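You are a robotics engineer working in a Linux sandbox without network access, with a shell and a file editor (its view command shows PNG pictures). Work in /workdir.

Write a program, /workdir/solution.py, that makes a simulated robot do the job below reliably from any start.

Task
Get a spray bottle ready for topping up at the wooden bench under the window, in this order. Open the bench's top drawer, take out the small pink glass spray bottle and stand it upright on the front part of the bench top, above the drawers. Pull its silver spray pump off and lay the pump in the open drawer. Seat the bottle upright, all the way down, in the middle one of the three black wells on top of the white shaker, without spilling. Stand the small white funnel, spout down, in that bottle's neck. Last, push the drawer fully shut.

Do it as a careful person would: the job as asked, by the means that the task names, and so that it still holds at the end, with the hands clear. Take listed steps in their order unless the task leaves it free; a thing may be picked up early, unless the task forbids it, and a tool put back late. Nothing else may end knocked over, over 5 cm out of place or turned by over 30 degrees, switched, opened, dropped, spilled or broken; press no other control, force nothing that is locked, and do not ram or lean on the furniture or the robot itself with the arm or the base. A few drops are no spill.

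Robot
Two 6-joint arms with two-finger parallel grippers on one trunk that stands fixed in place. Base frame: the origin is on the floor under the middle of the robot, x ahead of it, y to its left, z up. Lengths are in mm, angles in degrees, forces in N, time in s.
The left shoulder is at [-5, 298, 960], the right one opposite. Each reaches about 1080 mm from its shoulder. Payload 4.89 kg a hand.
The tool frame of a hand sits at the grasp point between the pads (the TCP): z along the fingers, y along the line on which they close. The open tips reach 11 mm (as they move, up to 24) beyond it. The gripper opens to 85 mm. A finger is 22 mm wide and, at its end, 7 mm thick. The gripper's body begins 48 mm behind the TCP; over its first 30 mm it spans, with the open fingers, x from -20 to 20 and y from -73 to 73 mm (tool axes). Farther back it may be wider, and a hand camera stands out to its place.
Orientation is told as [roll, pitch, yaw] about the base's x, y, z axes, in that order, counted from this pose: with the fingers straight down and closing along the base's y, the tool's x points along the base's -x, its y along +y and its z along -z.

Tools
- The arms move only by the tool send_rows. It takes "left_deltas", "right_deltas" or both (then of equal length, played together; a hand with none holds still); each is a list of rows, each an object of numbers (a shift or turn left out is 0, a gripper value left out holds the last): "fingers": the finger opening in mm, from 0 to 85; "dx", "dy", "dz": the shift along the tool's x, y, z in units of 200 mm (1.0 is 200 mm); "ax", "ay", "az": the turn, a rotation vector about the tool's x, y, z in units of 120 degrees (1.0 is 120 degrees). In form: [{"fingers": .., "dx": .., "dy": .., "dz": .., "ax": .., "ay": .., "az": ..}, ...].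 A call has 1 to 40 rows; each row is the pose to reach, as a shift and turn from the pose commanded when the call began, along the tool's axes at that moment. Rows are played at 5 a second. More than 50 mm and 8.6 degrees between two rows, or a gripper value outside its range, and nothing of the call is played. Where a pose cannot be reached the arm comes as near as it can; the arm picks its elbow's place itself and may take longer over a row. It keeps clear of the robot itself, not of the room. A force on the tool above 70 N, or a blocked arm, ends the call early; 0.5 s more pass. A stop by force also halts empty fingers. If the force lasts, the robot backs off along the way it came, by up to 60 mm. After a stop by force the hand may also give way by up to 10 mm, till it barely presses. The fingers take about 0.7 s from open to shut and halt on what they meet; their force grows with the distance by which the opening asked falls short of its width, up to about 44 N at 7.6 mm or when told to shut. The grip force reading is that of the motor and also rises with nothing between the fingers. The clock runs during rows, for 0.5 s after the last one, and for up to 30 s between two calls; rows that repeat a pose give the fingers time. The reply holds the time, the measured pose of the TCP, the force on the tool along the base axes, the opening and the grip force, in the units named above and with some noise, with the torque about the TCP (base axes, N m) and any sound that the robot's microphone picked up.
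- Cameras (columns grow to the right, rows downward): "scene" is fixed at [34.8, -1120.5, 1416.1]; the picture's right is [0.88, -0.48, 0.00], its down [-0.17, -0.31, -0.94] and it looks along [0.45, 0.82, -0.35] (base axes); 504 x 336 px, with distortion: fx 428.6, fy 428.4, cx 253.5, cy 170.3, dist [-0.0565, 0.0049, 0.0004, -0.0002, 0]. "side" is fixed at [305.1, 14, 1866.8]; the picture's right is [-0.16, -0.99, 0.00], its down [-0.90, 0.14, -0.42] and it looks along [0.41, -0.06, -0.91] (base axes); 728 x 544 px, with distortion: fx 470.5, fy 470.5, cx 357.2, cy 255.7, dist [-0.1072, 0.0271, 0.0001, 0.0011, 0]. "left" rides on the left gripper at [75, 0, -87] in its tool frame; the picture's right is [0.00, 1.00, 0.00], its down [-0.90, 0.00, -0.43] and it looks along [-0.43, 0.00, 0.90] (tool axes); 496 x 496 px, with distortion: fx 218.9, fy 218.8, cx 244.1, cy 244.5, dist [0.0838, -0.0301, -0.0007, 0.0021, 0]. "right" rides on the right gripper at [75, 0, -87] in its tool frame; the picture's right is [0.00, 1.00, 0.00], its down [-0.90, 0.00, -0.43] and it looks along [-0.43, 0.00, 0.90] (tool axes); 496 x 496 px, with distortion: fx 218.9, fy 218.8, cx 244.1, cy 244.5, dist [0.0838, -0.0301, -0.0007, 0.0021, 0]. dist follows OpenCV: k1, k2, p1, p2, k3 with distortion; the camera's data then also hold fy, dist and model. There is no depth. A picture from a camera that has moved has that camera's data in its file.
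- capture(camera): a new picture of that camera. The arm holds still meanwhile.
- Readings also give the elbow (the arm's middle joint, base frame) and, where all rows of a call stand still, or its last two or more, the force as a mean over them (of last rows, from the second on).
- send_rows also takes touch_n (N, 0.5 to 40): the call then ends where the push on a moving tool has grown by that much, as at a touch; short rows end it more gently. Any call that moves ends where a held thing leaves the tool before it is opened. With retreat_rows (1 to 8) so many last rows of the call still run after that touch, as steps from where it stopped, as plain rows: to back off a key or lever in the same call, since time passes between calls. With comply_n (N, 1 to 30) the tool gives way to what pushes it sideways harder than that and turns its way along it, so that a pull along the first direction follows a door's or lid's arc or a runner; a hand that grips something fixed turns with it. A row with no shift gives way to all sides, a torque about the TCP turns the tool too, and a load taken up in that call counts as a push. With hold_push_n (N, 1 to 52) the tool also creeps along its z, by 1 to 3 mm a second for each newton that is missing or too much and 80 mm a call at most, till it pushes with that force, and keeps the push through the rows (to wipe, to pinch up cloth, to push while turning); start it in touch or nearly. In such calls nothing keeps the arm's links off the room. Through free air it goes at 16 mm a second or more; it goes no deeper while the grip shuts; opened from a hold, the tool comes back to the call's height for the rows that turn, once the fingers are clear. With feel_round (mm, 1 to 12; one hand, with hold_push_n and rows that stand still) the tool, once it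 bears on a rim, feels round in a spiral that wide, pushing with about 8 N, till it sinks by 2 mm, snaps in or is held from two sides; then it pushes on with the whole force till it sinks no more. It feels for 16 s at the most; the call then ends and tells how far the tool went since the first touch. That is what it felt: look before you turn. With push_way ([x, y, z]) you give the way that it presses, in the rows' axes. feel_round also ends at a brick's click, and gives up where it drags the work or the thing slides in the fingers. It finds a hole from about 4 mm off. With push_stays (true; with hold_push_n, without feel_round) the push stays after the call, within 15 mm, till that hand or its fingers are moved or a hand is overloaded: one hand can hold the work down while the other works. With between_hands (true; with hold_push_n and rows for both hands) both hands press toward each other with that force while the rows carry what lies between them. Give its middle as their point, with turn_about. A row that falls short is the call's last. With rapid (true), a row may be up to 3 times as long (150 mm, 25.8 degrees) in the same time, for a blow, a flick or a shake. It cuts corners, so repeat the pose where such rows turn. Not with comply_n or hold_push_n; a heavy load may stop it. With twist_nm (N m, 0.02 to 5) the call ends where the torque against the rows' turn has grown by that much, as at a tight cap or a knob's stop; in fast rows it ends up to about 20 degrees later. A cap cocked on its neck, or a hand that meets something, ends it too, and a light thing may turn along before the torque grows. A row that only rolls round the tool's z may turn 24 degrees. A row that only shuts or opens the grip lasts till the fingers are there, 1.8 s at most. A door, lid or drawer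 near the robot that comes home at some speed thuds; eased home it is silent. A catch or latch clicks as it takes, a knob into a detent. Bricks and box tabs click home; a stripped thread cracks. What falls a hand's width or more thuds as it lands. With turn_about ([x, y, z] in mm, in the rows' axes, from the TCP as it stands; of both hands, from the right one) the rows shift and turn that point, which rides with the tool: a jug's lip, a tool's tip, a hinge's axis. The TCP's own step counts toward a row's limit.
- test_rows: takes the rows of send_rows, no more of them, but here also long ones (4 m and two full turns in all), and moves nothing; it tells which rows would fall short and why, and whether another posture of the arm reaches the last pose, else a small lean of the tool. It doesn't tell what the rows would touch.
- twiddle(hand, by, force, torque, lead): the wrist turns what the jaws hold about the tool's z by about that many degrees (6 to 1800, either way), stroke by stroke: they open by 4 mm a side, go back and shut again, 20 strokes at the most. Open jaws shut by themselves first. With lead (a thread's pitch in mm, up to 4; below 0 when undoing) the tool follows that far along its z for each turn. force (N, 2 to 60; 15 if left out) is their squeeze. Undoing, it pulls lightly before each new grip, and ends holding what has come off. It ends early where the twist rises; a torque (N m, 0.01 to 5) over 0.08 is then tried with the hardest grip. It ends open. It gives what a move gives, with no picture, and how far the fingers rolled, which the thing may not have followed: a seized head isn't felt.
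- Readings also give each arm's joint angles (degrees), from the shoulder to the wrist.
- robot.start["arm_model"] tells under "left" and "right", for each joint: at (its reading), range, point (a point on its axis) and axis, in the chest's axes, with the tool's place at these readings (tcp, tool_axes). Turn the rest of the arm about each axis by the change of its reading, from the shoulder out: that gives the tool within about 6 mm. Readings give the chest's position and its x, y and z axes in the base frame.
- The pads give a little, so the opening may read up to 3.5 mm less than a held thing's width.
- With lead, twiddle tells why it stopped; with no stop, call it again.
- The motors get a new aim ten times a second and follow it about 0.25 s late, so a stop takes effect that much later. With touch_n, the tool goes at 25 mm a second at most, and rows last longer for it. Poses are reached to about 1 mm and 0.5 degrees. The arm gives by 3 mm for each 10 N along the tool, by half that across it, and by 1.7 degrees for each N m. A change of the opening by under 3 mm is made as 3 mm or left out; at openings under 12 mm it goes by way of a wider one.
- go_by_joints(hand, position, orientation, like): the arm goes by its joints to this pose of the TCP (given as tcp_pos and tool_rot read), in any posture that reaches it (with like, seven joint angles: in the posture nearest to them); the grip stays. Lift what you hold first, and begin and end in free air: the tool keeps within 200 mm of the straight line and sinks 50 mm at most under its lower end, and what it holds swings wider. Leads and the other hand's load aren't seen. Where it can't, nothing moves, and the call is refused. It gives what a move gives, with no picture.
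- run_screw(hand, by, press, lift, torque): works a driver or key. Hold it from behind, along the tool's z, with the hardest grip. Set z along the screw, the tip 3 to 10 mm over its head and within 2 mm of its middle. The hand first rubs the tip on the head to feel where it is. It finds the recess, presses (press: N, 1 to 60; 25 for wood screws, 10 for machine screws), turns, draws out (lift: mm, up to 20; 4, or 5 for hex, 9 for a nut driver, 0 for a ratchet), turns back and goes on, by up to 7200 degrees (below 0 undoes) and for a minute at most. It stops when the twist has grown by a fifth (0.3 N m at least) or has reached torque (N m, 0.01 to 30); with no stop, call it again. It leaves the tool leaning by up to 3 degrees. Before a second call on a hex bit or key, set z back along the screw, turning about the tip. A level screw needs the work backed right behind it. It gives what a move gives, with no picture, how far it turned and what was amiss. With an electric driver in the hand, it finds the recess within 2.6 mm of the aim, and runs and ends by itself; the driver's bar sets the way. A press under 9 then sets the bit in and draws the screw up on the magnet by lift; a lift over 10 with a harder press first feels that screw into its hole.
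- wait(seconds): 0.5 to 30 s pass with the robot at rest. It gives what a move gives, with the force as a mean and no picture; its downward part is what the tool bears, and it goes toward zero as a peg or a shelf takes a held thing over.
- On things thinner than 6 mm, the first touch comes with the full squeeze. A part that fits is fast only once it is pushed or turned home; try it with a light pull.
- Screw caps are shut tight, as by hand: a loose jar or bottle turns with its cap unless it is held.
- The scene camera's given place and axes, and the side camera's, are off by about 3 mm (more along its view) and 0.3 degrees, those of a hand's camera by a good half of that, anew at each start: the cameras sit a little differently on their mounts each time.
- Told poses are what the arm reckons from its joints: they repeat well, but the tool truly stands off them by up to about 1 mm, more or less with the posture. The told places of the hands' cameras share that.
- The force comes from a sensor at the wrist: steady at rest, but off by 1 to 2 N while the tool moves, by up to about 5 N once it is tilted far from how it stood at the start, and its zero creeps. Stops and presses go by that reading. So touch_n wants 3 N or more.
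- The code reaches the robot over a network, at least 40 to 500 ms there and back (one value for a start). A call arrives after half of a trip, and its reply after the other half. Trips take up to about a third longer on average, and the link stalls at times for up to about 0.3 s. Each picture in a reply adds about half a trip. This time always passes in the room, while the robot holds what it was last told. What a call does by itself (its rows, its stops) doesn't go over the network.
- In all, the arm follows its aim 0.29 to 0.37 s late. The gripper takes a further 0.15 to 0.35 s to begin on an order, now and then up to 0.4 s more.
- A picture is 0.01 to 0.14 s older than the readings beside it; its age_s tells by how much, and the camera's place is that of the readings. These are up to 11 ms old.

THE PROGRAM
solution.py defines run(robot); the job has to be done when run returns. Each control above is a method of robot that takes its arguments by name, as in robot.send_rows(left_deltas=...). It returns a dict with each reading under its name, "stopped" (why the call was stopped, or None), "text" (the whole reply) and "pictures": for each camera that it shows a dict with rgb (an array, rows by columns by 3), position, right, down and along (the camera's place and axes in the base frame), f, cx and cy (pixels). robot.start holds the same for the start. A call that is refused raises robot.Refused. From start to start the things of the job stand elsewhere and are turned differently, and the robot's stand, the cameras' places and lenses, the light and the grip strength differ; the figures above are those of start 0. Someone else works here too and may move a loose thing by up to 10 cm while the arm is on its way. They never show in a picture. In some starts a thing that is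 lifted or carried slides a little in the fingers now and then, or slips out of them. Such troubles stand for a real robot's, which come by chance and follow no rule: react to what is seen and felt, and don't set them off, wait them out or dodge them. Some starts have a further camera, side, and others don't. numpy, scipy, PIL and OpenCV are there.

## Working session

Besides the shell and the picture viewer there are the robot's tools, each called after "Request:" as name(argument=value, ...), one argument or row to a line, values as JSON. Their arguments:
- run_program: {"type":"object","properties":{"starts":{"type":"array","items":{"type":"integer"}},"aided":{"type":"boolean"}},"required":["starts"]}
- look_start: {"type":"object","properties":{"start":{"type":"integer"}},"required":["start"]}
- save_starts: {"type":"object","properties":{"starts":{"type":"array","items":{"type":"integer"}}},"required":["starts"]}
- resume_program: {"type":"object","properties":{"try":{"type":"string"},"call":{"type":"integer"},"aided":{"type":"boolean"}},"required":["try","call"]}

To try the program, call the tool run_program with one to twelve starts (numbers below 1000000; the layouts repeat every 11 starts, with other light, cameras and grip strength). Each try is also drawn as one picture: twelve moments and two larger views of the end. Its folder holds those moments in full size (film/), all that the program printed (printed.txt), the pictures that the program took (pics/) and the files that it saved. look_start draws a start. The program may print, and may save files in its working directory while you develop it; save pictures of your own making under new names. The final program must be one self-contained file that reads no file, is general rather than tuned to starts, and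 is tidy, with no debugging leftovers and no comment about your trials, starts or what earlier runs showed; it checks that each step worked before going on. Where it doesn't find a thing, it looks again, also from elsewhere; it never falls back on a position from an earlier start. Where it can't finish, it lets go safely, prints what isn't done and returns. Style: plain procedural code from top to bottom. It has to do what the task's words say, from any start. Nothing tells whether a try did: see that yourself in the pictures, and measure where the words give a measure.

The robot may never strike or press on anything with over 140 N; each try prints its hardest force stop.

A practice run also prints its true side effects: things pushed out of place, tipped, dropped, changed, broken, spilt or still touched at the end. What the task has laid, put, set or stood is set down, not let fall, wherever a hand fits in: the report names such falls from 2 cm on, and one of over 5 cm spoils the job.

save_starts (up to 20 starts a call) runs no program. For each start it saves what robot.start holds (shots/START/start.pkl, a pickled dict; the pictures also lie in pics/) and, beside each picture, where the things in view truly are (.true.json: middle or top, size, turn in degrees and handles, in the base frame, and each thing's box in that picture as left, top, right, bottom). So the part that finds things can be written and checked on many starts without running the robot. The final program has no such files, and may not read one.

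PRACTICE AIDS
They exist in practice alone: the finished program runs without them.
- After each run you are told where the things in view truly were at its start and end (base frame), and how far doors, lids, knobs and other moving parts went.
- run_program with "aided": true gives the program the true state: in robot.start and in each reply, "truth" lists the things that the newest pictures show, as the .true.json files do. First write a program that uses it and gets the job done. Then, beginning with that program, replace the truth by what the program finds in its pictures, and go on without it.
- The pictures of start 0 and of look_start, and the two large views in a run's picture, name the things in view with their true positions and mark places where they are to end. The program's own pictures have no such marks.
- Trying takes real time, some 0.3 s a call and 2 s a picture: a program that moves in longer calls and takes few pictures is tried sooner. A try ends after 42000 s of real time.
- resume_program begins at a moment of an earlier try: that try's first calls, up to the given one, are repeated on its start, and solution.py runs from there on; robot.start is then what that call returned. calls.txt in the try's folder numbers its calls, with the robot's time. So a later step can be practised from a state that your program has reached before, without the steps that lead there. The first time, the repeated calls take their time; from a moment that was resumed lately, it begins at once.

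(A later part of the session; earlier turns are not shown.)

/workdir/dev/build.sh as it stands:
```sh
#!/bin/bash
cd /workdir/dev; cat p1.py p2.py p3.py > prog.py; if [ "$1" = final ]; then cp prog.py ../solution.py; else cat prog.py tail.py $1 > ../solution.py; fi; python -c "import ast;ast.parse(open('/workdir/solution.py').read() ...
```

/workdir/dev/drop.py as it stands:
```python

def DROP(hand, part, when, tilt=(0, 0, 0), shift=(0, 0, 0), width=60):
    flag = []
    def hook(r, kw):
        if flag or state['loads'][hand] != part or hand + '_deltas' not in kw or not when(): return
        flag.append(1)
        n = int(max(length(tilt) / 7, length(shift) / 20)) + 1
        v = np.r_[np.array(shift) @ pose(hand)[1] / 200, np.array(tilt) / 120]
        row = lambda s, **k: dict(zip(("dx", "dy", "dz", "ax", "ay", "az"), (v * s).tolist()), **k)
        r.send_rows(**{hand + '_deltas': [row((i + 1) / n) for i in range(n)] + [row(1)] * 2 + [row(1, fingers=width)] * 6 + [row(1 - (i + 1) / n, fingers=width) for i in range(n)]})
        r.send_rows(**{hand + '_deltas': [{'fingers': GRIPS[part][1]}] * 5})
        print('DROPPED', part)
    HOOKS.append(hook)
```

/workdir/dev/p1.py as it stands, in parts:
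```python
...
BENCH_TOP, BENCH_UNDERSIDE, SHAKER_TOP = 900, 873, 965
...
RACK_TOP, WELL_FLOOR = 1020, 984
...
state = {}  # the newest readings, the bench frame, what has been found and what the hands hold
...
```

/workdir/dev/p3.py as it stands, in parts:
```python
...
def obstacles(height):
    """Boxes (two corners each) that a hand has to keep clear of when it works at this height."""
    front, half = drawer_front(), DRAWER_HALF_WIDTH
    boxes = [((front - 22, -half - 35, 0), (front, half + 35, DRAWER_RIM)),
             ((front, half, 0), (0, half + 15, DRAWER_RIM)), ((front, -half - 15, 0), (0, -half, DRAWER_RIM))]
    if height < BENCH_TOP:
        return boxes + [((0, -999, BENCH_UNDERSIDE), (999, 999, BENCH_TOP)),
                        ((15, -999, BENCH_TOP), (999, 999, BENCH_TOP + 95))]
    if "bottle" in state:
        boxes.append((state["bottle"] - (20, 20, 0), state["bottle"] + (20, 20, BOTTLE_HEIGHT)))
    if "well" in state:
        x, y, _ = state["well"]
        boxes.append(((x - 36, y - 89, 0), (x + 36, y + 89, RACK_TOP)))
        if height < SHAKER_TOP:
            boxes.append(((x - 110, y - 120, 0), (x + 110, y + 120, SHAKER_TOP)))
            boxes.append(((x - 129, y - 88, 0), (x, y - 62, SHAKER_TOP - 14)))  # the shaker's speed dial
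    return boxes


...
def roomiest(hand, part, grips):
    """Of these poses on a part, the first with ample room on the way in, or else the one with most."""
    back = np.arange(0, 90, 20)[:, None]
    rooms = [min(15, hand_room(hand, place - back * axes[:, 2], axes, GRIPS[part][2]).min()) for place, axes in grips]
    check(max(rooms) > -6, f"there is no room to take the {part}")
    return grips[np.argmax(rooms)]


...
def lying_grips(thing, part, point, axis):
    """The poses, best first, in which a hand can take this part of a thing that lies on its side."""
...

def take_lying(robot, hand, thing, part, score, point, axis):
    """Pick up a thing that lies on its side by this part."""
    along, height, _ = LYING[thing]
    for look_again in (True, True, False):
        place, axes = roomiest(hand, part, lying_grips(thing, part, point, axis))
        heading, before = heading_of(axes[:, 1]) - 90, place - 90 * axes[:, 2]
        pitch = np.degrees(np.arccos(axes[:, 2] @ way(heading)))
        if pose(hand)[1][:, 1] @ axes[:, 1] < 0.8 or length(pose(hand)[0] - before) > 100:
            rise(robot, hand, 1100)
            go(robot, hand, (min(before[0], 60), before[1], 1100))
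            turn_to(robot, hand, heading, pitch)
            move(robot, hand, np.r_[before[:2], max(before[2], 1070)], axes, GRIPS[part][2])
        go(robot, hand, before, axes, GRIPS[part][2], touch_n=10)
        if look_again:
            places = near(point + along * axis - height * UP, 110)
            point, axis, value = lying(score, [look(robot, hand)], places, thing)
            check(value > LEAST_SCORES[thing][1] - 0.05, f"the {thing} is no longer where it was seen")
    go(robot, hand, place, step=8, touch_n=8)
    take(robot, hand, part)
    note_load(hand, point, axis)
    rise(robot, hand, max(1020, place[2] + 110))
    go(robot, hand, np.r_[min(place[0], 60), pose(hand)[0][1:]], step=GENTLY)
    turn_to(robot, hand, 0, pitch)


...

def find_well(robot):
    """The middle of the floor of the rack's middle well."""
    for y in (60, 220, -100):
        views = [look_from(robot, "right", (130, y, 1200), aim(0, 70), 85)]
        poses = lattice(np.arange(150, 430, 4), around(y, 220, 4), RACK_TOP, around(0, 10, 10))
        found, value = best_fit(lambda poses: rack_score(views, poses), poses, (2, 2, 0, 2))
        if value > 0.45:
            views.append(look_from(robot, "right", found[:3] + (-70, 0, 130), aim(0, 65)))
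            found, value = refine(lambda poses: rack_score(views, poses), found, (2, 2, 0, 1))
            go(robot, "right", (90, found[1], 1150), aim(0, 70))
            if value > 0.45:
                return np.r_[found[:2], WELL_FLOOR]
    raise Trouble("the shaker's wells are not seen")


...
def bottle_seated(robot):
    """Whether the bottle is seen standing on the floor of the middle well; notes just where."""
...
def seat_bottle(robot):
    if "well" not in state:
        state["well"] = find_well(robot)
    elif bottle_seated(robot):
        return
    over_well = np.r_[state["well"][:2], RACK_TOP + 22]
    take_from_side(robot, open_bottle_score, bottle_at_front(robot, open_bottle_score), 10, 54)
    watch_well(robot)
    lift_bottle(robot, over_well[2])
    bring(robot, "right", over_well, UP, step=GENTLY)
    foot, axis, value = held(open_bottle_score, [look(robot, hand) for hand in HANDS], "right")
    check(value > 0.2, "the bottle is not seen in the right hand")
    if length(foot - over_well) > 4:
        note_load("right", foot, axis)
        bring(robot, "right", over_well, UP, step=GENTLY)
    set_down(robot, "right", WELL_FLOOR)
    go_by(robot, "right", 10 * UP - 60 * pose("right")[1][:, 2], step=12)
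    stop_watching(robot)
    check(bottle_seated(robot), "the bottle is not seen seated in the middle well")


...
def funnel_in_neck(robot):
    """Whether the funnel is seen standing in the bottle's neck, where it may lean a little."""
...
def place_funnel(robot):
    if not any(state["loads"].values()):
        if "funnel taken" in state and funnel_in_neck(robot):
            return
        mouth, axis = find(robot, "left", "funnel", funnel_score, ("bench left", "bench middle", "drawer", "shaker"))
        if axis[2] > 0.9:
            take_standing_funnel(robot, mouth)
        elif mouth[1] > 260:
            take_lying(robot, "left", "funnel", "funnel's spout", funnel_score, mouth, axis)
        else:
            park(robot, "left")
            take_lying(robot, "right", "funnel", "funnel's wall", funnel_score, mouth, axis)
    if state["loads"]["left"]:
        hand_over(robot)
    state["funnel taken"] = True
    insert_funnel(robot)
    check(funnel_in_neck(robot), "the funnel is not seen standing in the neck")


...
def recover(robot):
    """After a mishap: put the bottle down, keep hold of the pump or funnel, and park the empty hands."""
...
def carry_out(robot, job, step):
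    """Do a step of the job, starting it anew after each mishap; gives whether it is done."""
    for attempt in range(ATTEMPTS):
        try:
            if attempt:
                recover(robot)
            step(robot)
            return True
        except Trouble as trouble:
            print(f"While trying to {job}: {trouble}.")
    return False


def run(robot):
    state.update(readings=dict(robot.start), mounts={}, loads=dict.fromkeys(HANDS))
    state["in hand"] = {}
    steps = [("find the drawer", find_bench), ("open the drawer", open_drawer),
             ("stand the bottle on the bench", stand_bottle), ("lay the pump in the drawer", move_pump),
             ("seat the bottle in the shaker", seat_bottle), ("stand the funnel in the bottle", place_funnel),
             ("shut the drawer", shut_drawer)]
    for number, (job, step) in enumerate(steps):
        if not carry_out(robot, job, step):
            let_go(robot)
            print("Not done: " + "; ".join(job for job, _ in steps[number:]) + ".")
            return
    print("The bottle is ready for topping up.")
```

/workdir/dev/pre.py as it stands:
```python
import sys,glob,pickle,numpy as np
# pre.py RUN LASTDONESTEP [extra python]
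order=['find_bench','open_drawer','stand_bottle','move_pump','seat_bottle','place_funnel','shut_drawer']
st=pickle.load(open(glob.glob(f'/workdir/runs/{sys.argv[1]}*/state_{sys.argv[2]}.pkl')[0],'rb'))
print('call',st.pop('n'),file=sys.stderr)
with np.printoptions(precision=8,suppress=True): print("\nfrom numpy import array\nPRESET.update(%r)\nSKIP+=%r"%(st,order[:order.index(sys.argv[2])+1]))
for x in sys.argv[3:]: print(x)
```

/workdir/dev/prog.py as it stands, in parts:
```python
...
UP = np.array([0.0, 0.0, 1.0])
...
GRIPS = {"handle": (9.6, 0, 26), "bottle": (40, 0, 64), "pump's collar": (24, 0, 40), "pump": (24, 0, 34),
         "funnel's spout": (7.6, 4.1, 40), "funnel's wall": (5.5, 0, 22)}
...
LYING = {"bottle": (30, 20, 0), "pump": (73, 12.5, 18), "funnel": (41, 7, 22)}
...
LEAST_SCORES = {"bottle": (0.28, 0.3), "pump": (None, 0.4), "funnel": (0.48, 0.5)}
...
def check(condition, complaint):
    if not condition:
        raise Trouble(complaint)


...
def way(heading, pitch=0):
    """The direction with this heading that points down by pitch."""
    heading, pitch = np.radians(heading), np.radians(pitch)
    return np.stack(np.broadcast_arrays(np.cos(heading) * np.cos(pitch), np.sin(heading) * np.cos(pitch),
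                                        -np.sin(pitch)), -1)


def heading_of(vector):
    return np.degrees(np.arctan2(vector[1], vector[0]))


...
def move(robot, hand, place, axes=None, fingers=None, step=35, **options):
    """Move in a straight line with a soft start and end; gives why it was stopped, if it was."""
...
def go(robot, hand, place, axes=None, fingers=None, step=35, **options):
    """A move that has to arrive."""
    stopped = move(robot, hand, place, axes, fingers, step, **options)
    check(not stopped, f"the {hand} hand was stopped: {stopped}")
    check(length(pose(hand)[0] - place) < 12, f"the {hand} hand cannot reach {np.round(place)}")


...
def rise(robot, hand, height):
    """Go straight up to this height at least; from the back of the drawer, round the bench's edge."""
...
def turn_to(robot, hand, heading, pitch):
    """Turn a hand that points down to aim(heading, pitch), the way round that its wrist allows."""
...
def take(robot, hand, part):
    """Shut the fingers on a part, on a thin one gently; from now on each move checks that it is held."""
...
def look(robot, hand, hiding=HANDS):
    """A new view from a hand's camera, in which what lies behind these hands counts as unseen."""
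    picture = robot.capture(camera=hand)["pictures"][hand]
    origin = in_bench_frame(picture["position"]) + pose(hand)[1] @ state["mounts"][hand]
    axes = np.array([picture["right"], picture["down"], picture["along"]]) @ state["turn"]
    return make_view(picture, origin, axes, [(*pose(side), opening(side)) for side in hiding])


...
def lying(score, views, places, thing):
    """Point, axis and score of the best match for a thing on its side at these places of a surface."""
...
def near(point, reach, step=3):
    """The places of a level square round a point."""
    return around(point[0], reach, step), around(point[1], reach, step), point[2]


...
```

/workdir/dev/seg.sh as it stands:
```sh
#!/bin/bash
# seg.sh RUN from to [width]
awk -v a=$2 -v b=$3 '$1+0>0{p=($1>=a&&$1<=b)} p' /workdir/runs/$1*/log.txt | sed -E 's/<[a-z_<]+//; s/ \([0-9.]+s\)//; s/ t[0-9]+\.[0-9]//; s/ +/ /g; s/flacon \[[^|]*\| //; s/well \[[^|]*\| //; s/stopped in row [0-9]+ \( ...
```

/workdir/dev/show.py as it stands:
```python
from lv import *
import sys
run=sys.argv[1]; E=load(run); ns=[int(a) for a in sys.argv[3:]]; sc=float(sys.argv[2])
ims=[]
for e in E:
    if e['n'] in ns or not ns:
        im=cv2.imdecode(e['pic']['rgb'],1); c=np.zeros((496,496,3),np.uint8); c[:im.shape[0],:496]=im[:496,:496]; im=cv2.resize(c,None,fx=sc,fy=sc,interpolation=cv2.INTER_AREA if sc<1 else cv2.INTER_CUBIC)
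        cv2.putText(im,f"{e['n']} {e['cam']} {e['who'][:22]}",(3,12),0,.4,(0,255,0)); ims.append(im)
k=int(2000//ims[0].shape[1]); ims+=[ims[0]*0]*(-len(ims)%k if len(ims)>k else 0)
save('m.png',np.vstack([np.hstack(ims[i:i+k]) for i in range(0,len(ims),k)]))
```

```bash
cd /workdir/dev && ./seg.sh 037 19 120 150 | sed 's/funnel \[[^|]*| //'
```

```text
19 pull_pump l [ 50.2 69.4 1002.6] F[-1.4 0.4 -0.7] w23.6/20.5 other F[ 0.1 -0.1 0.4] w38.0/20.7 >> ['heard: pop']
20 pull_pump l [ 50.2 69.4 1068.8] F[-1.2 -0.1 -1.1] w23.6/21.3 other F[ 0.1 -0.2 0.4] w38.0/21.0
DROPPED pump
21 pull_pump l [ -80. 150.7 1062.6] F[-0.4 0.2 -0.8] w0.0/17.1 other F[ 0.1 -0.1 0.2] w38.0/21.1
While trying to lay the pump in the drawer: the pump is not in the left hand.
22 release l [ -80. 150.7 1062.6] F[-0.6 0.2 -0.7] w34.0/0.0 other F[-0.3 -0.2 0.5] w38.0/20.5
23 recover l [ -79.8 199.5 1101.5] F[-0.9 -0.1 -0.7] w34.0/0.1 other F[-0.1 -0.4 0.3] w38.0/21.0
24 park l [-226.1 483.4 1199.8] F[-0.3 0.6 0.1] w85.2/0.1 other F[ 0. -0.3 0.6] w38.0/20.4
25 lower r [ 43.5 54.5 928.2] F[0.5 0.1 0.6] w38.0/20.9 >> ["TOUCH
26 release r [ 43.5 54.5 928.2] F[-0.1 -0.4 0.3] w64.0/0.1
27 recover r [ -1.4 23.7 957.1] F[ 0.4 -0.4 -0.1] w64.0/0.0
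28 rise r [ -1.9 23.4 1080.9] F[ 0.2 -0.5 -0.3] w64.0/0.0
29 park r [-235.6 -355.5 1248.7] F[-0.1 0.5 -0.1] w85.2/0.1
30 survey r [-120.5 -80. 964.9] F[ 0.3 -0.2 -0.5] w85.2/0.0
31 survey PIC right funnel [ 83.2 292.1 926. ] y52.0 t0
32 survey r [-90.2 -0.7 965.2] F[ 0.2 -0.1 -0.4] w85.2/0.0
33 survey PIC right y pump [170.9 32.3 937. ] y114.0 t144
34 survey r [-120.6 80.5 965.5] F[ 0.1 -0.4 -0.6] w85.2/0.1
35 survey PIC right funnel [ 83.2 292.1 926. ] y52.0 t0
 = pump_spot move_pump [-200.6 60. 743. ] 60
36 hover r [ 35. 60.2 1032.4] F[ 0.2 -0.4 -0.6] w64.0/0.1
37 hover PIC right y pump [170.9 32.3 937. ] y114.0 t144
 = best_fit standing [ 50. 60. 900.] score 0.42
38 move_pump PIC right y pump [170.9 32.3 937. ] y114.0 t144
39 rise r [ 34.7 60.1 1079.7] F[ 0.6 -0.2 -0.9] w64.0/0.0
40 park r [-235.2 -356.5 1248.3] F[ 0. 0.2 -0.5] w85.2/0.1
41 survey l [-120.9 -79.8 965.3] F[ 0. 0.1 -0.2] w85.2/0.1
42 survey PIC left funnel [ 83.2 292.1 926. ] y52.0 t0
43 survey l [-90.2 -0.5 965.2] F[-0.2 0.1 -0.2] w85.2/0.0
44 survey PIC left y pump [170.9 32.3 937. ] y114.0 t144
45 survey l [-120.8 80.1 964.9] F[ 0.4 0.4 -0.2] w85.2/0.2
46 survey PIC left funnel [ 83.2 292.1 926. ] y52.0 t0
 = lying find [-221.9 225.1 752.1] axis [-0.636, -0.707, -0.309] score 0.25
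47 survey l [ 1.4 23.5 1114.2] F[ 0.1 0.5 -0.7] w85.2/0.1 >> ['left hand out of reach, approached as far as the arm can: row 8 (row 8: joint 3 at its 
48 survey PIC left y pump [170.9 32.3 937. ] y114.0 t144
49 survey l [ 20.7 48.3 1124.3] F[ 0.1 0.1 -0.5] w85.2/0.0 >> ['left hand out of reach, approached as far as the arm can: row 2 (row 2: joint 3 at its
50 survey PIC left y pump [170.9 32.3 937. ] y114.0 t144
51 survey l [ 29.7 170.2 1148. ] F[ 0. 0. -0.4] w85.2/0.1
52 survey PIC left y pump [170.9 32.3 937. ] y114.0 t144
 = lying find [172.3 94.6 935.1] axis [0.246, 0.919, -0.309] score 0.36
53 survey l [ 29.8 269.8 1148. ] F[ 0.3 0.1 -0.4] w85.2/0.1
54 survey PIC left y pump [170.9 32.3 937. ] y114.0 t144
55 survey l [ 59.3 349.8 1147.8] F[ 0.2 0.1 -0.1] w85.2/0.1
56 survey PIC left y pump [170.9 32.3 937. ] y114.0 t144
57 survey l [ 30.1 430.3 1148. ] F[0. 0.1 0.2] w85.2/0.1
58 survey PIC left funnel [ 83.2 292.1 926. ] y52.0 t0
 = lying find [132.2 385.8 935.1] axis [0.186, 0.933, -0.309] score 0.32
59 survey l [-118.9 129.7 964.3] F[0.4 0.8 0.1] w85.2/0.1
60 survey PIC left funnel [ 83.2 292.1 926. ] y52.0 t0
61 survey l [-90.7 40.1 964.6] F[-0.2 0.7 -0.4] w85.2/0.1
62 survey PIC left y pump [170.9 32.3 937. ] y114.0 t144
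63 survey l [-119.3 -129.9 964.7] F[ 0.2 1. -0.5] w85.2/0.0
64 survey PIC left funnel [ 83.2 292.1 926. ] y52.0 t0
 = lying find [-283.4 -163.2 752.1] axis [0.946, -0.099, -0.309] score 0.28
65 survey l [ 28.8 220.3 1149.2] F[ 0.1 0.1 -0.5] w85.2/0.0
66 survey PIC left y pump [170.9 32.3 937. ] y114.0 t144
67 survey l [ 60.4 129.9 1147. ] F[ 0.3 1. -0.2] w85.2/0.1
68 survey PIC left y pump [170.9 32.3 937. ] y114.0 t144
69 survey l [ 55.1 105.6 1146.2] F[ 0.5 0.5 -0.7] w85.2/0.0 >> ['left hand out of reach, approached as far as the arm can: row 2 (row 2: joint 3 at it
70 survey PIC left y pump [170.9 32.3 937. ] y114.0 t144
 = lying find [207. -16.4 935.1] axis [-0.504, 0.807, -0.309] score 0.45
71 take_lying l [ 60. 74. 1100.1] F[ 0.5 0.6 -0.6] w85.2/0.0
72 turn_to l [ 59.6 73.9 1099.9] F[ 0. 0.3 -1.7] w85.2/0.0
73 turn_to l [ 59.9 74.1 1100.4] F[ 0.1 -0.2 -0.6] w85.2/0.1
74 take_lying l [ 151.2 73.6 1070.2] F[-0.6 0.2 -0.3] w34.4/0.0
75 take_lying l [ 151.5 72.9 1011.7] F[-0.7 0.1 -0.2] w34.4/0.1
76 take_lying PIC left y pump [170.9 32.3 937. ] y114.0 t144
 = lying take_lying [180.1 -17.5 935.1] axis [-0.177, 0.934, -0.309] score 0.52
77 take_lying l [ 160.5 86.4 1011.2] F[-0.4 0.2 -0.3] w34.4/0.1
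78 take_lying PIC left y pump [170.9 32.3 937. ] y114.0 t144
 = lying take_lying [181.4 -18.6 935.1] axis [-0.194, 0.931, -0.309] score 0.55
79 take_lying l [ 160.5 84.8 1012.3] F[-0.4 0.7 -0.8] w34.4/0.1
80 take_lying l [161.3 78. 995.4] F[-0.1 0.2 0.1] w34.4/0.0 >> ["TOUCH
While trying to lay the pump in the drawer: the left hand was stopped: TOUCH
81 recover l [ 156.5 98.3 1056.1] F[ 0.2 0.6 -1.1] w34.4/0.0
82 rise l [ 156.4 98.4 1080.3] F[-0.2 0.8 -1.1] w34.4/0.0
83 park l [ 80.6 99.2 1080.1] F[ 0.1 0.7 -1.1] w34.4/0.0
84 park l [-225.5 483.2 1199.6] F[ 1. 0.4 -1.1] w84.8/0.0
85 survey r [-120.8 -80.2 964.9] F[-0.1 -0.1 -0.3] w85.2/0.0
86 survey PIC right funnel [ 83.2 292.1 926. ] y52.0 t0
87 survey r [-91. 0.3 965.5] F[-0.4 -0.2 -0.3] w85.2/0.1
88 survey PIC right y pump [170.9 32.3 937. ] y114.0 t144
89 survey r [-120.6 79.9 964.1] F[ 0.6 -0.2 -0.2] w85.2/0.0
90 survey PIC right funnel [ 83.2 292.1 926. ] y52.0 t0
 = pump_spot move_pump [-200.6 60. 743. ] 60
91 hover r [ 34.5 59.9 1032.8] F[ 0.3 0. -0.3] w64.0/0.1
92 hover PIC right y pump [170.9 32.3 937. ] y114.0 t144
 = best_fit standing [ 50. 60.2 900. ] score 0.43
93 move_pump PIC right y pump [170.9 32.3 937. ] y114.0 t144
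94 rise r [ 34.1 59.9 1080.1] F[-0.2 -0.1 -0.7] w64.0/0.1
95 park r [-233. -357.4 1250.3] F[ 0.3 0.3 -0.5] w85.2/0.1
96 survey l [-121.7 -80.3 965.9] F[ 0.5 0.6 -0.4] w84.8/0.0
97 survey PIC left funnel [ 83.2 292.1 926. ] y52.0 t0
98 survey l [-90.4 -0.5 964.4] F[ 0.7 0.5 -0.6] w84.8/0.2
99 survey PIC left y pump [170.9 32.3 937. ] y114.0 t144
100 survey l [-121. 80. 964.7] F[ 0.5 -0.4 -0.8] w84.8/0.1
101 survey PIC left funnel [ 83.2 292.1 926. ] y52.0 t0
 = lying find [-213.8 214.9 752.1] axis [-0.767, -0.562, -0.309] score 0.23
102 survey l [ 1.3 24. 1114.2] F[ 0.6 0.9 -0.4] w84.8/0.1 >> ['left hand out of reach, approached as far as the arm can: row 8 (row 8: joint 3 at its 
103 survey PIC left y pump [170.9 32.3 937. ] y114.0 t144
104 survey l [ 20.6 48.3 1124.5] F[ 0.4 0.7 -0.8] w84.8/0.1 >> ['left hand out of reach, approached as far as the arm can: row 2 (row 2: joint 3 at it
105 survey PIC left y pump [170.9 32.3 937. ] y114.0 t144
106 survey l [ 29.7 170.4 1148.7] F[ 0.8 0.3 -0.6] w84.8/0.1
107 survey PIC left y pump [170.9 32.3 937. ] y114.0 t144
 = lying find [171.4 98.5 935.1] axis [0.266, 0.913, -0.309] score 0.35
108 survey l [ 30.1 269.8 1147.8] F[ 0.5 0. -1.1] w84.8/0.0
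109 survey PIC left y pump [170.9 32.3 937. ] y114.0 t144
110 survey l [ 60.5 350.3 1147.9] F[ 0. 0.4 -0.7] w84.8/0.1
111 survey PIC left y pump [170.9 32.3 937. ] y114.0 t144
112 survey l [ 29.7 429.8 1147.8] F[ 0. 0.3 -0.6] w84.8/0.0
113 survey PIC left funnel [ 83.2 292.1 926. ] y52.0 t0
 = lying find [163.8 138.3 935.1] axis [0.306, 0.901, -0.309] score 0.31
114 survey l [-120.8 128.7 966.8] F[ 0.2 0.6 -0.4] w84.8/0.1
115 survey PIC left funnel [ 83.2 292.1 926. ] y52.0 t0
116 survey l [-90. 40.1 964.8] F[ 0.2 0.6 -0.2] w84.8/0.0
117 survey PIC left y pump [170.9 32.3 937. ] y114.0 t144
118 survey l [-119.7 -129.8 964. ] F[ 0.3 0.4 -0.2] w84.8/0.0
119 survey PIC left funnel [ 83.2 292.1 926. ] y52.0 t0
 = lying find [-284.7 -164.3 752.1] axis [0.947, -0.083, -0.309] score 0.28
120 survey l [ 29.6 219.3 1150. ] F[ 0.4 -0.1 -0.8] w84.8/0.1
```

```bash
cd /workdir/dev && python show.py 037_start2 1 37 68 78
```

```text
(no output)
```

View /workdir/dev/m.png

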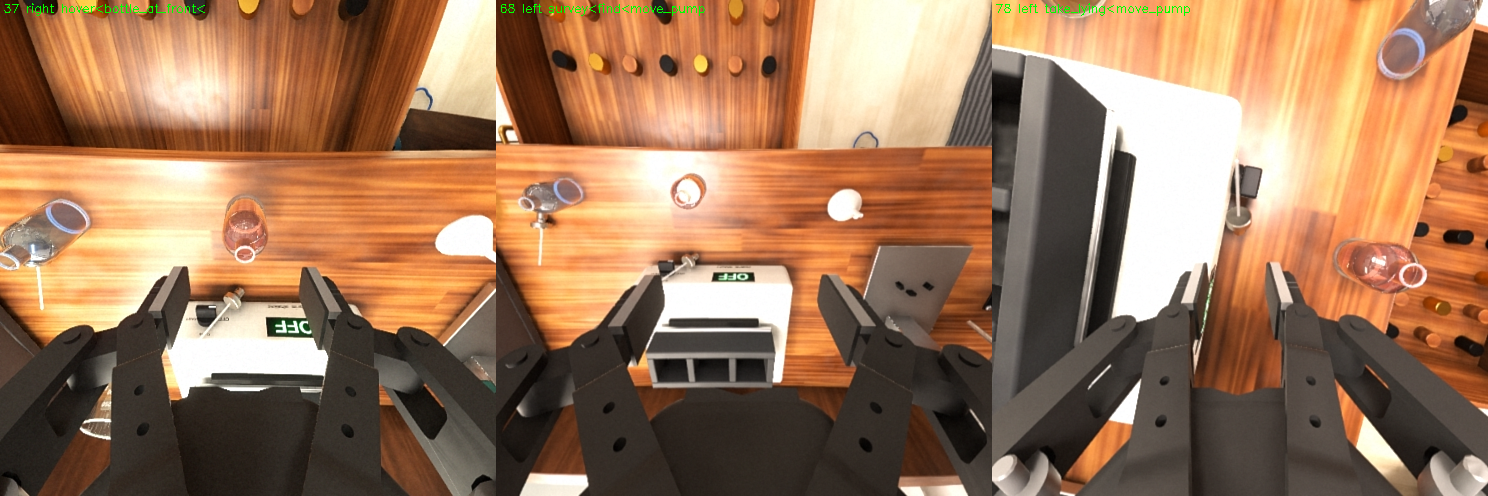

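```bash
cd /workdir/dev && cp p1.py p1_c.py && cp p2.py p2_c.py && cp p3.py p3_c.py && python - <<'E'
s=open('p3.py').read()
def rep(a,b,n=1):
    global s
    assert s.count(a)==n,(a,s.count(a))
    s=s.replace(a,b)
rep('''    if "well" in state:
        x, y, _ = state["well"]
        boxes.append(((x - 36, y - 89, 0), (x + 36, y + 89, RACK_TOP)))
        if height < SHAKER_TOP:
            boxes.append(((x - 110, y - 120, 0), (x + 110, y + 120, SHAKER_TOP)))
            boxes.append(((x - 129, y - 88, 0), (x, y - 62, SHAKER_TOP - 14)))  # the shaker's speed dial
''','''    x, y, _ = state["well"]
    boxes.append(((x - 36, y - 89, 0), (x + 36, y + 89, RACK_TOP)))
    if height < SHAKER_TOP:
        boxes.append(((x - 110, y - 120, 0), (x + 110, y + 120, SHAKER_TOP)))
        boxes.append(((x - 129, y - 88, 0), (x, y - 62, SHAKER_TOP - 14)))  # the shaker's speed dial
''')
rep('''    """The middle of the floor of the rack's middle well."""
''','''    """Find the shaker's rack, and note the middle of the floor of its middle well."""
''')
rep('''                return np.r_[found[:2], WELL_FLOOR]
''','''                state["well"] = np.r_[found[:2], WELL_FLOOR]
                return
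''')
rep('''    if "well" not in state:
        state["well"] = find_well(robot)
    elif bottle_seated(robot):
        return
''','''    find_well(robot)
    if state["retrying"] and bottle_seated(robot):
        return
''')
rep('''        if "funnel taken" in state and funnel_in_neck(robot):''','''        if state["retrying"] and funnel_in_neck(robot):''')
rep('''    state["funnel taken"] = True
''','')
rep('''        try:
            if attempt:
                recover(robot)
''','''        state["retrying"] = attempt > 0
        try:
            if state["retrying"]:
                recover(robot)
''')
rep('''    steps = [("find the drawer", find_bench), ("open the drawer", open_drawer),
''','''    steps = [("find the drawer", find_bench), ("open the drawer", open_drawer), ("find the shaker", find_well),
''')
open('p3.py','w').write(s)
E
sed -i "s/order=\['find_bench','open_drawer',/order=['find_bench','open_drawer','find_well',/" pre.py
(python pre.py 033_start2 stand_bottle "PRESET['well']=array([289.5,87.,984.])"; cat drop.py; echo "DROP('left','pump',lambda: True, tilt=(0,0,0), shift=(20,90,-75), width=40); STOP.append('move_pump')") > preset.py && ./build.sh preset.py
```

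```text
call 42
```

Request:
resume_program(
  try="033_start2",
  call=42,
  aided=true,
)

```text
start 2: the program ran to its end; ended at 649 s after 156 calls; force stops 0; side effects: none; picture: runs/038_start2/film.png
truly, at the start (base frame, mm): top closure drawer middle [843.0, -200.0, 756.0], slid to 0.0 (shut 0.0, open 354.0); bottling bench front top [710.0, -70.0, 900.0], turned -90.0 degrees; shaker middle well top [920.0, -110.0, 984.0], turned -90.0 degrees; funnel middle [711.0, 92.0, 926.0], turned 52.0 degrees; spray flacon middle [690.0, -320.0, 937.0], turned -180.0 degrees
truly, at the end (base frame, mm): top closure drawer middle [507.0, -200.0, 756.0], slid to 336.3 (shut 0.0, open 354.0); spray flacon middle [680.0, -140.0, 937.0], turned -171.0 degrees; bottling bench front top [710.0, -70.0, 900.0], turned -90.0 degrees; top closure drawer inside top [490.0, -200.0, 717.0], turned -90.0 degrees; shaker middle well top [920.0, -110.0, 984.0], turned -90.0 degrees; funnel middle [711.0, 92.0, 926.0], turned 52.0 degrees; spray flacon middle [690.0, 350.0, 937.0], turned -180.0 degrees; laser engraver door middle [769.0, -591.0, 1039.0], turned to 0.0 degrees (shut 0.0, open 110.0); spray pump middle [669.0, 487.0, 919.0], turned -90.0 degrees
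truly, parts that move: top closure drawer slides from 0 (shut) to 354 (open) mm: 0 at the start, 0 to 336.3 on the way, 336.3 at the end; shaker speed dial turns from 0 (shut) to 180 (open) degrees: 0 at the start, 0 to 0 on the way, 0 at the end; shaker tray slides from 0 (shut) to 12 (open) mm: 0 at the start, 0 to 0 on the way, -0 at the end; laser engraver door turns from 0 (shut) to 110 (open) degrees: 0 at the start, 0 to 0 on the way, 0 at the end; piston filler dose dial turns from 0 (shut) to 180 (open) degrees: 90 at the start, 90 to 90 on the way, 90 at the end
20 DROPPED pump
21 While trying to lay the pump in the drawer: the pump is not in the left hand.
52 While trying to lay the pump in the drawer: there is no room to take the pump.
77 While trying to lay the pump in the drawer: there is no room to take the pump.
102 While trying to lay the pump in the drawer: there is no room to take the pump.
127 While trying to lay the pump in the drawer: there is no room to take the pump.
152 While trying to lay the pump in the drawer: there is no room to take the pump.
154 Not done: lay the pump in the drawer; seat the bottle in the shaker; stand the funnel in the bottle; shut the drawer.
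```

```bash
cd /workdir/dev && ./seg.sh 038 36 110 130 | sed 's/funnel \[[^|]*| //' | grep -v "survey [lr] "
```

```text
36 hover r [ 35.9 59.6 1032.1] F[ 0.3 0. -0.5] w64.0/0.1
37 hover PIC right y pump [159.2 60.4 919. ] y-148.0 t109
 = best_fit standing [ 49.6 60.6 900. ] score 0.46
38 move_pump PIC right y pump [159.2 60.4 919. ] y-148.0 t109
39 rise r [ 35.4 59.6 1080.8] F[ 0.7 -0.2 -0.9] w64.0/0.1
40 park r [-234.9 -355.8 1250.6] F[ 0.4 0.5 -0.7] w85.2/0.0
42 survey PIC left funnel [ 83.2 292.1 926. ] y52.0 t0
44 survey PIC left y pump [159.2 60.4 919. ] y-148.0 t109
46 survey PIC left funnel [ 83.2 292.1 926. ] y52.0 t0
 = lying find [-143.3 -193. 752.1] axis [-0.899, 0.31, -0.309] score 0.23
48 survey PIC left y pump [159.2 60.4 919. ] y-148.0 t109
50 survey PIC left y pump [159.2 60.4 919. ] y-148.0 t109
52 survey PIC left y pump [159.2 60.4 919. ] y-148.0 t109
 = lying find [177.1 15.1 935.1] axis [-0.379, 0.872, -0.309] score 0.58
While trying to lay the pump in the drawer: there is no room to take the pump.
53 recover l [ 29.8 170.1 1213.2] F[ 0.2 0.6 -0.8] w85.2/0.0
54 park l [-226.3 482.5 1199.8] F[ 0.2 0.8 -0.4] w85.2/0.0
56 survey PIC right funnel [ 83.2 292.1 926. ] y52.0 t0
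58 survey PIC right y pump [159.2 60.4 919. ] y-148.0 t109
60 survey PIC right funnel [ 83.2 292.1 926. ] y52.0 t0
 = pump_spot move_pump [-200.6 60. 743. ] 60
61 hover r [ 34. 61.2 1032.7] F[ 0.2 0.2 -0.4] w64.0/0.2
62 hover PIC right y pump [159.2 60.4 919. ] y-148.0 t109
 = best_fit standing [ 49.5 60.8 900. ] score 0.45
63 move_pump PIC right y pump [159.2 60.4 919. ] y-148.0 t109
64 rise r [ 34.1 61.1 1079.4] F[ 0.4 -0.5 -0.5] w64.0/0.1
65 park r [-234.1 -357.8 1248.6] F[ 0.4 -0.3 -0.8] w85.2/0.1
67 survey PIC left funnel [ 83.2 292.1 926. ] y52.0 t0
69 survey PIC left y pump [159.2 60.4 919. ] y-148.0 t109
71 survey PIC left funnel [ 83.2 292.1 926. ] y52.0 t0
 = lying find [-320.9 172.7 752.1] axis [0.947, 0.091, -0.309] score 0.23
73 survey PIC left y pump [159.2 60.4 919. ] y-148.0 t109
75 survey PIC left y pump [159.2 60.4 919. ] y-148.0 t109
77 survey PIC left y pump [159.2 60.4 919. ] y-148.0 t109
 = lying find [177.1 15. 935.1] axis [-0.379, 0.872, -0.309] score 0.58
While trying to lay the pump in the drawer: there is no room to take the pump.
78 recover l [ 30.4 169.3 1213.8] F[ 0.2 0.4 -0.2] w85.2/0.0
79 park l [-225.1 484.3 1199.4] F[ 0.5 0.3 -0.5] w85.2/0.1
81 survey PIC right funnel [ 83.2 292.1 926. ] y52.0 t0
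83 survey PIC right y pump [159.2 60.4 919. ] y-148.0 t109
85 survey PIC right funnel [ 83.2 292.1 926. ] y52.0 t0
 = pump_spot move_pump [-200.6 60. 743. ] 60
86 hover r [ 33.9 60.4 1032.9] F[ 0.1 -0.2 -0.7] w64.0/0.1
87 hover PIC right y pump [159.2 60.4 919. ] y-148.0 t109
 = best_fit standing [ 49.4 60.5 900. ] score 0.47
88 move_pump PIC right y pump [159.2 60.4 919. ] y-148.0 t109
89 rise r [ 33.6 60.5 1080.4] F[ 0.7 0.1 -0.6] w64.0/0.0
90 park r [-234.8 -356.5 1249.3] F[ 0.4 0.5 -0.1] w85.2/0.0
92 survey PIC left funnel [ 83.2 292.1 926. ] y52.0 t0
94 survey PIC left y pump [159.2 60.4 919. ] y-148.0 t109
96 survey PIC left funnel [ 83.2 292.1 926. ] y52.0 t0
 = lying find [-220.6 215.4 752.1] axis [-0.739, -0.599, -0.309] score 0.23
98 survey PIC left y pump [159.2 60.4 919. ] y-148.0 t109
100 survey PIC left y pump [159.2 60.4 919. ] y-148.0 t109
102 survey PIC left y pump [159.2 60.4 919. ] y-148.0 t109
 = lying find [177.2 15. 935.1] axis [-0.379, 0.872, -0.309] score 0.59
While trying to lay the pump in the drawer: there is no room to take the pump.
103 recover l [ 29.4 169.3 1213.5] F[-0.1 0.9 -0.8] w85.2/0.0
104 park l [-225.6 483.6 1199.6] F[ 0.4 0.1 -0.8] w85.2/0.0
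106 survey PIC right funnel [ 83.2 292.1 926. ] y52.0 t0
108 survey PIC right y pump [159.2 60.4 919. ] y-148.0 t109
110 survey PIC right funnel [ 83.2 292.1 926. ] y52.0 t0
 = pump_spot move_pump [-200.6 60. 743. ] 60
```

```bash
cd /workdir/dev && (python pre.py 033_start2 stand_bottle "PRESET['well']=array([289.5,87.,984.]); ATTEMPTS=3"; cat drop.py; echo "DROP('left','pump',lambda: True, tilt=(0,72,0), shift=(25,90,-135), width=40); STOP.append('move_pump')") > preset.py && ./build.sh preset.py
```

```text
call 42
```

Request:
resume_program(
  try="033_start2",
  call=42,
  aided=true,
)

```text
start 2: the program ran to its end; ended at 457 s after 117 calls; force stops 0; side effects: none; picture: runs/039_start2/film.png
truly, at the start (base frame, mm): top closure drawer middle [843.0, -200.0, 756.0], slid to 0.0 (shut 0.0, open 354.0); bottling bench front top [710.0, -70.0, 900.0], turned -90.0 degrees; shaker middle well top [920.0, -110.0, 984.0], turned -90.0 degrees; funnel middle [711.0, 92.0, 926.0], turned 52.0 degrees; spray flacon middle [690.0, -320.0, 937.0], turned -180.0 degrees
truly, at the end (base frame, mm): top closure drawer middle [507.0, -200.0, 756.0], slid to 336.3 (shut 0.0, open 354.0); spray flacon middle [680.0, -139.0, 937.0], turned -171.0 degrees; bottling bench front top [710.0, -70.0, 900.0], turned -90.0 degrees; top closure drawer inside top [490.0, -200.0, 717.0], turned -90.0 degrees; shaker middle well top [920.0, -110.0, 984.0], turned -90.0 degrees; funnel middle [711.0, 92.0, 926.0], turned 52.0 degrees; spray flacon middle [690.0, 350.0, 937.0], turned -180.0 degrees; laser engraver door middle [769.0, -591.0, 1039.0], turned to 0.0 degrees (shut 0.0, open 110.0); spray pump middle [669.0, 487.0, 919.0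], turned -90.0 degrees
truly, parts that move: top closure drawer slides from 0 (shut) to 354 (open) mm: 0 at the start, 0 to 336.3 on the way, 336.3 at the end; shaker speed dial turns from 0 (shut) to 180 (open) degrees: 0 at the start, 0 to 0 on the way, 0 at the end; shaker tray slides from 0 (shut) to 12 (open) mm: 0 at the start, 0 to 0 on the way, 0 at the end; laser engraver door turns from 0 (shut) to 110 (open) degrees: 0 at the start, 0 to 0 on the way, 0 at the end; piston filler dose dial turns from 0 (shut) to 180 (open) degrees: 90 at the start, 90 to 90 on the way, 90 at the end
20 DROPPED pump
21 While trying to lay the pump in the drawer: the pump is not in the left hand.
66 While trying to lay the pump in the drawer: the pump is not in the left hand.
111 While trying to lay the pump in the drawer: the pump is not in the left hand.
115 Not done: lay the pump in the drawer; seat the bottle in the shaker; stand the funnel in the bottle; shut the drawer.
```

```bash
cd /workdir/dev && ./seg.sh 039 48 100 130 | sed 's/funnel \[[^|]*| //' | grep -v "survey [lr] "
```

```text
48 survey PIC left y pump [ 74.2 183.2 918. ] y174.0 t108
50 survey PIC left y pump [ 74.2 183.2 918. ] y174.0 t108
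52 survey PIC left y pump [ 74.2 183.2 918. ] y174.0 t108
 = lying find [ 70.9 232.6 935.1] axis [0.037, -0.95, -0.309] score 0.70
53 take_lying l [ 59.5 162.9 1099.9] F[ 0.3 0.7 -0.1] w85.2/0.0
54 turn_to l [ 59.5 162.8 1100.4] F[ 0.2 0.4 -0.3] w85.2/0.0
55 take_lying l [ 73.7 163.7 1069.9] F[0. 0.8 0. ] w34.4/0.1
56 take_lying l [ 73.9 163.2 1015.3] F[-0.1 0.8 0.4] w34.4/0.0
57 take_lying PIC left y pump [ 74.2 183.2 918. ] y174.0 t108
 = lying take_lying [ 72.9 234.5 935.1] axis [0.017, -0.951, -0.309] score 0.62
58 take_lying l [ 74.6 164.9 1015.2] F[-0.1 0.2 0.2] w34.4/0.0
59 take_lying PIC left y pump [ 74.2 183.2 918. ] y174.0 t108
 = lying take_lying [-65.7 232.2 935.1] axis [0.951, -0.012, -0.309] score 0.63
60 rise l [ 74.1 165.1 1099.3] F[ 0. 0.7 -0.4] w34.4/0.0
61 take_lying l [ 40.2 231.1 1100.1] F[-0.2 0.4 -0.4] w34.4/0.0
62 turn_to l [ 39.9 230.7 1100. ] F[ 0. 0.1 -0.8] w34.4/0.1
63 take_lying l [ 40. 230.6 1069.7] F[ 0.5 0.3 -1.5] w34.4/0.0
64 take_lying l [ 39.8 230.8 1011.9] F[-0.2 0.3 -1.6] w34.4/0.1
65 take_lying l [ 9.3 231.2 927.4] F[ 0.4 0.5 -1.1] w34.4/0.0
66 take l [ 9.3 231.3 927.4] F[ 0.4 0.3 -1.4] w0.0/14.8
While trying to lay the pump in the drawer: the pump is not in the left hand.
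67 release l [ 9.3 231.2 927.4] F[ 0.4 0.4 -1.3] w34.0/0.1
68 recover l [ 30. 230.9 989.2] F[ 0.7 0.1 -1.8] w34.0/0.1
69 rise l [ 29.3 231.4 1079.4] F[ 0. 0.1 -1.9] w34.0/0.1
70 park l [-225.5 483.6 1198.6] F[ 0.4 0.4 -0.4] w85.2/0.1
72 survey PIC right funnel [ 83.2 292.1 926. ] y52.0 t0
74 survey PIC right y pump [ 74.2 183.2 918. ] y174.0 t108
76 survey PIC right y pump [ 74.2 183.2 918. ] y174.0 t108
 = pump_spot move_pump [-200.6 60. 743. ] 60
77 hover r [ 33.6 60.9 1033. ] F[ 0.6 -0.5 -0.1] w64.0/0.0
78 hover PIC right y pump [ 74.2 183.2 918. ] y174.0 t108
 = best_fit standing [ 49.5 60.9 900. ] score 0.46
79 move_pump PIC right y pump [ 74.2 183.2 918. ] y174.0 t108
80 rise r [ 33.5 61. 1080. ] F[ 0.3 -0.1 -0.5] w64.0/0.2
81 park r [-235. -356. 1249.3] F[-0.1 0.2 -0.9] w85.2/0.1
83 survey PIC left funnel [ 83.2 292.1 926. ] y52.0 t0
85 survey PIC left y pump [ 74.2 183.2 918. ] y174.0 t108
87 survey PIC left y pump [ 74.2 183.2 918. ] y174.0 t108
 = lying find [-141.9 -187.1 752.1] axis [-0.927, 0.214, -0.309] score 0.23
89 survey PIC left y pump [ 74.2 183.2 918. ] y174.0 t108
91 survey PIC left y pump [ 74.2 183.2 918. ] y174.0 t108
93 survey PIC left y pump [ 74.2 183.2 918. ] y174.0 t108
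 = lying find [ 71.1 232.5 935.1] axis [0.037, -0.95, -0.309] score 0.70
94 take_lying l [ 60.3 162.9 1099.4] F[ 0.4 0.8 -0.4] w85.2/0.0
95 turn_to l [ 60.6 163.1 1099.5] F[ 0.5 0.2 -0.7] w85.2/0.0
96 take_lying l [ 73.7 163.4 1070.3] F[ 0.4 0.2 -0.5] w34.0/0.0
97 take_lying l [ 73.4 162.9 1015.4] F[ 0.2 0.6 -0.2] w34.0/0.0
98 take_lying PIC left y pump [ 74.2 183.2 918. ] y174.0 t108
 = lying take_lying [-65.9 231.5 935.1] axis [0.951, -0.017, -0.309] score 0.61
99 rise l [ 73.6 162.9 1099.7] F[ 0.6 0. -0.5] w34.0/0.1
100 take_lying l [ 39.4 230.1 1100. ] F[ 0.5 0.1 -0.7] w34.0/0.0
```

```bash
cd /workdir/dev && python - <<'E'
s=open('p3.py').read()
old=s[s.index('def take_lying'):s.index('    go(robot, hand, place, step=8, touch_n=8)\n    take(robot, hand, part)')]
new='''def take_lying(robot, hand, thing, part, score, point, axis):
    """Pick up a thing that lies on its side by this part."""
    along, height, _ = LYING[thing]
    place, axes = roomiest(hand, part, lying_grips(thing, part, point, axis))
    heading, before = heading_of(axes[:, 1]) - 90, place - 90 * axes[:, 2]
    pitch = np.degrees(np.arccos(axes[:, 2] @ way(heading)))
    rise(robot, hand, 1100)
    go(robot, hand, (min(before[0], 60), before[1], 1100))
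    turn_to(robot, hand, heading, pitch)
    move(robot, hand, np.r_[before[:2], max(before[2], 1070)], axes, GRIPS[part][2])
    go(robot, hand, before, axes, touch_n=10)
    first_axis, places = axis, near(point + along * axis - height * UP, 15)
    point, axis, value = lying(score, [look(robot, hand)], places, thing)
    check(value > LEAST_SCORES[thing][1] - 0.05 and axis @ first_axis > 0.9,
          f"the {thing} is no longer where it was seen")
    place, axes = roomiest(hand, part, lying_grips(thing, part, point, axis))
    go(robot, hand, place - 90 * axes[:, 2], axes, touch_n=10)
'''
open('p3.py','w').write(s.replace(old,new))
E
./build.sh preset.py
```

```text
(no output)
```

Request:
resume_program(
  try="033_start2",
  call=42,
  aided=true,
)

```text
start 2: the program ran to its end; ended at 361 s after 81 calls; force stops 0; side effects: none; picture: runs/040_start2/film.png
truly, at the start (base frame, mm): top closure drawer middle [843.0, -200.0, 756.0], slid to 0.0 (shut 0.0, open 354.0); bottling bench front top [710.0, -70.0, 900.0], turned -90.0 degrees; shaker middle well top [920.0, -110.0, 984.0], turned -90.0 degrees; funnel middle [711.0, 92.0, 926.0], turned 52.0 degrees; spray flacon middle [690.0, -320.0, 937.0], turned -180.0 degrees
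truly, at the end (base frame, mm): top closure drawer middle [507.0, -200.0, 756.0], slid to 336.3 (shut 0.0, open 354.0); spray flacon middle [680.0, -140.0, 937.0], turned -172.0 degrees; bottling bench front top [710.0, -70.0, 900.0], turned -90.0 degrees; top closure drawer inside top [490.0, -200.0, 717.0], turned -90.0 degrees; shaker middle well top [920.0, -110.0, 984.0], turned -90.0 degrees; funnel middle [711.0, 92.0, 926.0], turned 52.0 degrees; spray flacon middle [690.0, 350.0, 937.0], turned -180.0 degrees; laser engraver door middle [769.0, -591.0, 1039.0], turned to 0.0 degrees (shut 0.0, open 110.0); spray pump middle [669.0, 487.0, 919.0], turned -90.0 degrees
truly, parts that move: top closure drawer slides from 0 (shut) to 354 (open) mm: 0 at the start, 0 to 336.3 on the way, 336.3 at the end; shaker speed dial turns from 0 (shut) to 180 (open) degrees: 0 at the start, 0 to 0 on the way, 0 at the end; shaker tray slides from 0 (shut) to 12 (open) mm: 0 at the start, 0 to 0 on the way, 0 at the end; laser engraver door turns from 0 (shut) to 110 (open) degrees: 0 at the start, 0 to 0 on the way, 0 at the end; piston filler dose dial turns from 0 (shut) to 180 (open) degrees: 90 at the start, 90 to 90 on the way, 90 at the end
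20 DROPPED pump
21 While trying to lay the pump in the drawer: the pump is not in the left hand.
79 The bottle is ready for topping up.
```

```bash
cd /workdir/dev && ./seg.sh 040 52 90 130 | sed 's/funnel \[[^|]*| //' | grep -v "survey [lr] "
```

```text
52 survey PIC left y pump [ 79.2 180.1 918. ] y163.0 t108
 = lying find [ 84.3 228.8 935.1] axis [-0.136, -0.941, -0.309] score 0.69
53 take_lying l [ 60.1 159.8 1099.4] F[-0.2 0.4 0. ] w85.2/0.1
54 turn_to l [ 59.9 159.9 1099.6] F[-0.1 0.5 -0.2] w85.2/0.0
55 take_lying l [ 74.3 159.9 1069.8] F[-0.1 0.5 0.1] w34.4/0.0
56 take_lying l [ 74.7 160.4 1014.9] F[-0.1 0.8 0.1] w34.4/0.1
57 take_lying PIC left y pump [ 79.2 180.1 918. ] y163.0 t108
 = lying take_lying [ 85.8 230.4 935.1] axis [-0.145, -0.94, -0.309] score 0.63
58 take_lying l [ 74.6 161.5 1014.7] F[-0.2 0.6 -0.1] w34.4/0.1
59 take_lying l [ 75.3 161.7 925.5] F[-0.2 0.4 0.4] w34.4/0.1
60 take l [ 75.3 161.7 925.5] F[-0.3 0.1 0.2] w22.0/20.4
61 rise l [ 75.3 161.6 1035.4] F[0.2 0.9 0. ] w22.0/21.6
62 take_lying l [ 60.9 161.7 1035. ] F[ 0.1 0.3 -0.4] w22.0/21.6
63 turn_to l [ 60.7 161.9 1034.9] F[ 0.5 0.2 -0.5] w22.0/21.1
64 lay_pump l [-110.8 100.1 1020.6] F[0.6 0.3 0. ] w22.0/21.0
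65 lay_pump l [-200.5 60.7 962.3] F[-0.3 0.2 -1.4] w22.0/21.1
66 lay_pump l [-200.4 59.6 783.2] F[-0.3 0.1 -1.4] w22.0/20.9
67 lower l [-200.6 59.4 747.1] F[-0.4 -0.1 -0.2] w22.0/20.9 >> ["TOUCH
68 lower l [-200.6 59.5 747.1] F[-0.4 -0.2 -0.4] w22.0/20.7 >> ["TOUCH
69 release l [-200.6 59.4 747. ] F[-0.4 0.2 -0.4] w34.4/0.0
70 lay_pump l [-200.7 59.2 806.9] F[-0.6 0.3 -1.1] w34.4/0.1
71 lay_pump l [-200.5 60.4 967. ] F[-0.6 0. -1.6] w34.4/0.1
73 survey PIC left funnel [ 83.2 292.1 926. ] y52.0 t0
75 survey PIC left y pump [-218.1 28.7 725. ] y-26.0 t80
77 survey PIC left y pump [-218.1 28.7 725. ] y-26.0 t80
 = lying find [-204.8 48.4 752.1] axis [-0.504, -0.807, -0.309] score 0.55
78 rise l [-120.7 80.3 1079.6] F[ 0.3 0.6 -0.4] w85.2/0.1
79 park l [-226.2 483.1 1199.7] F[ 0.4 0.1 -0.5] w85.2/0.1
The bottle is ready for topping up.
```

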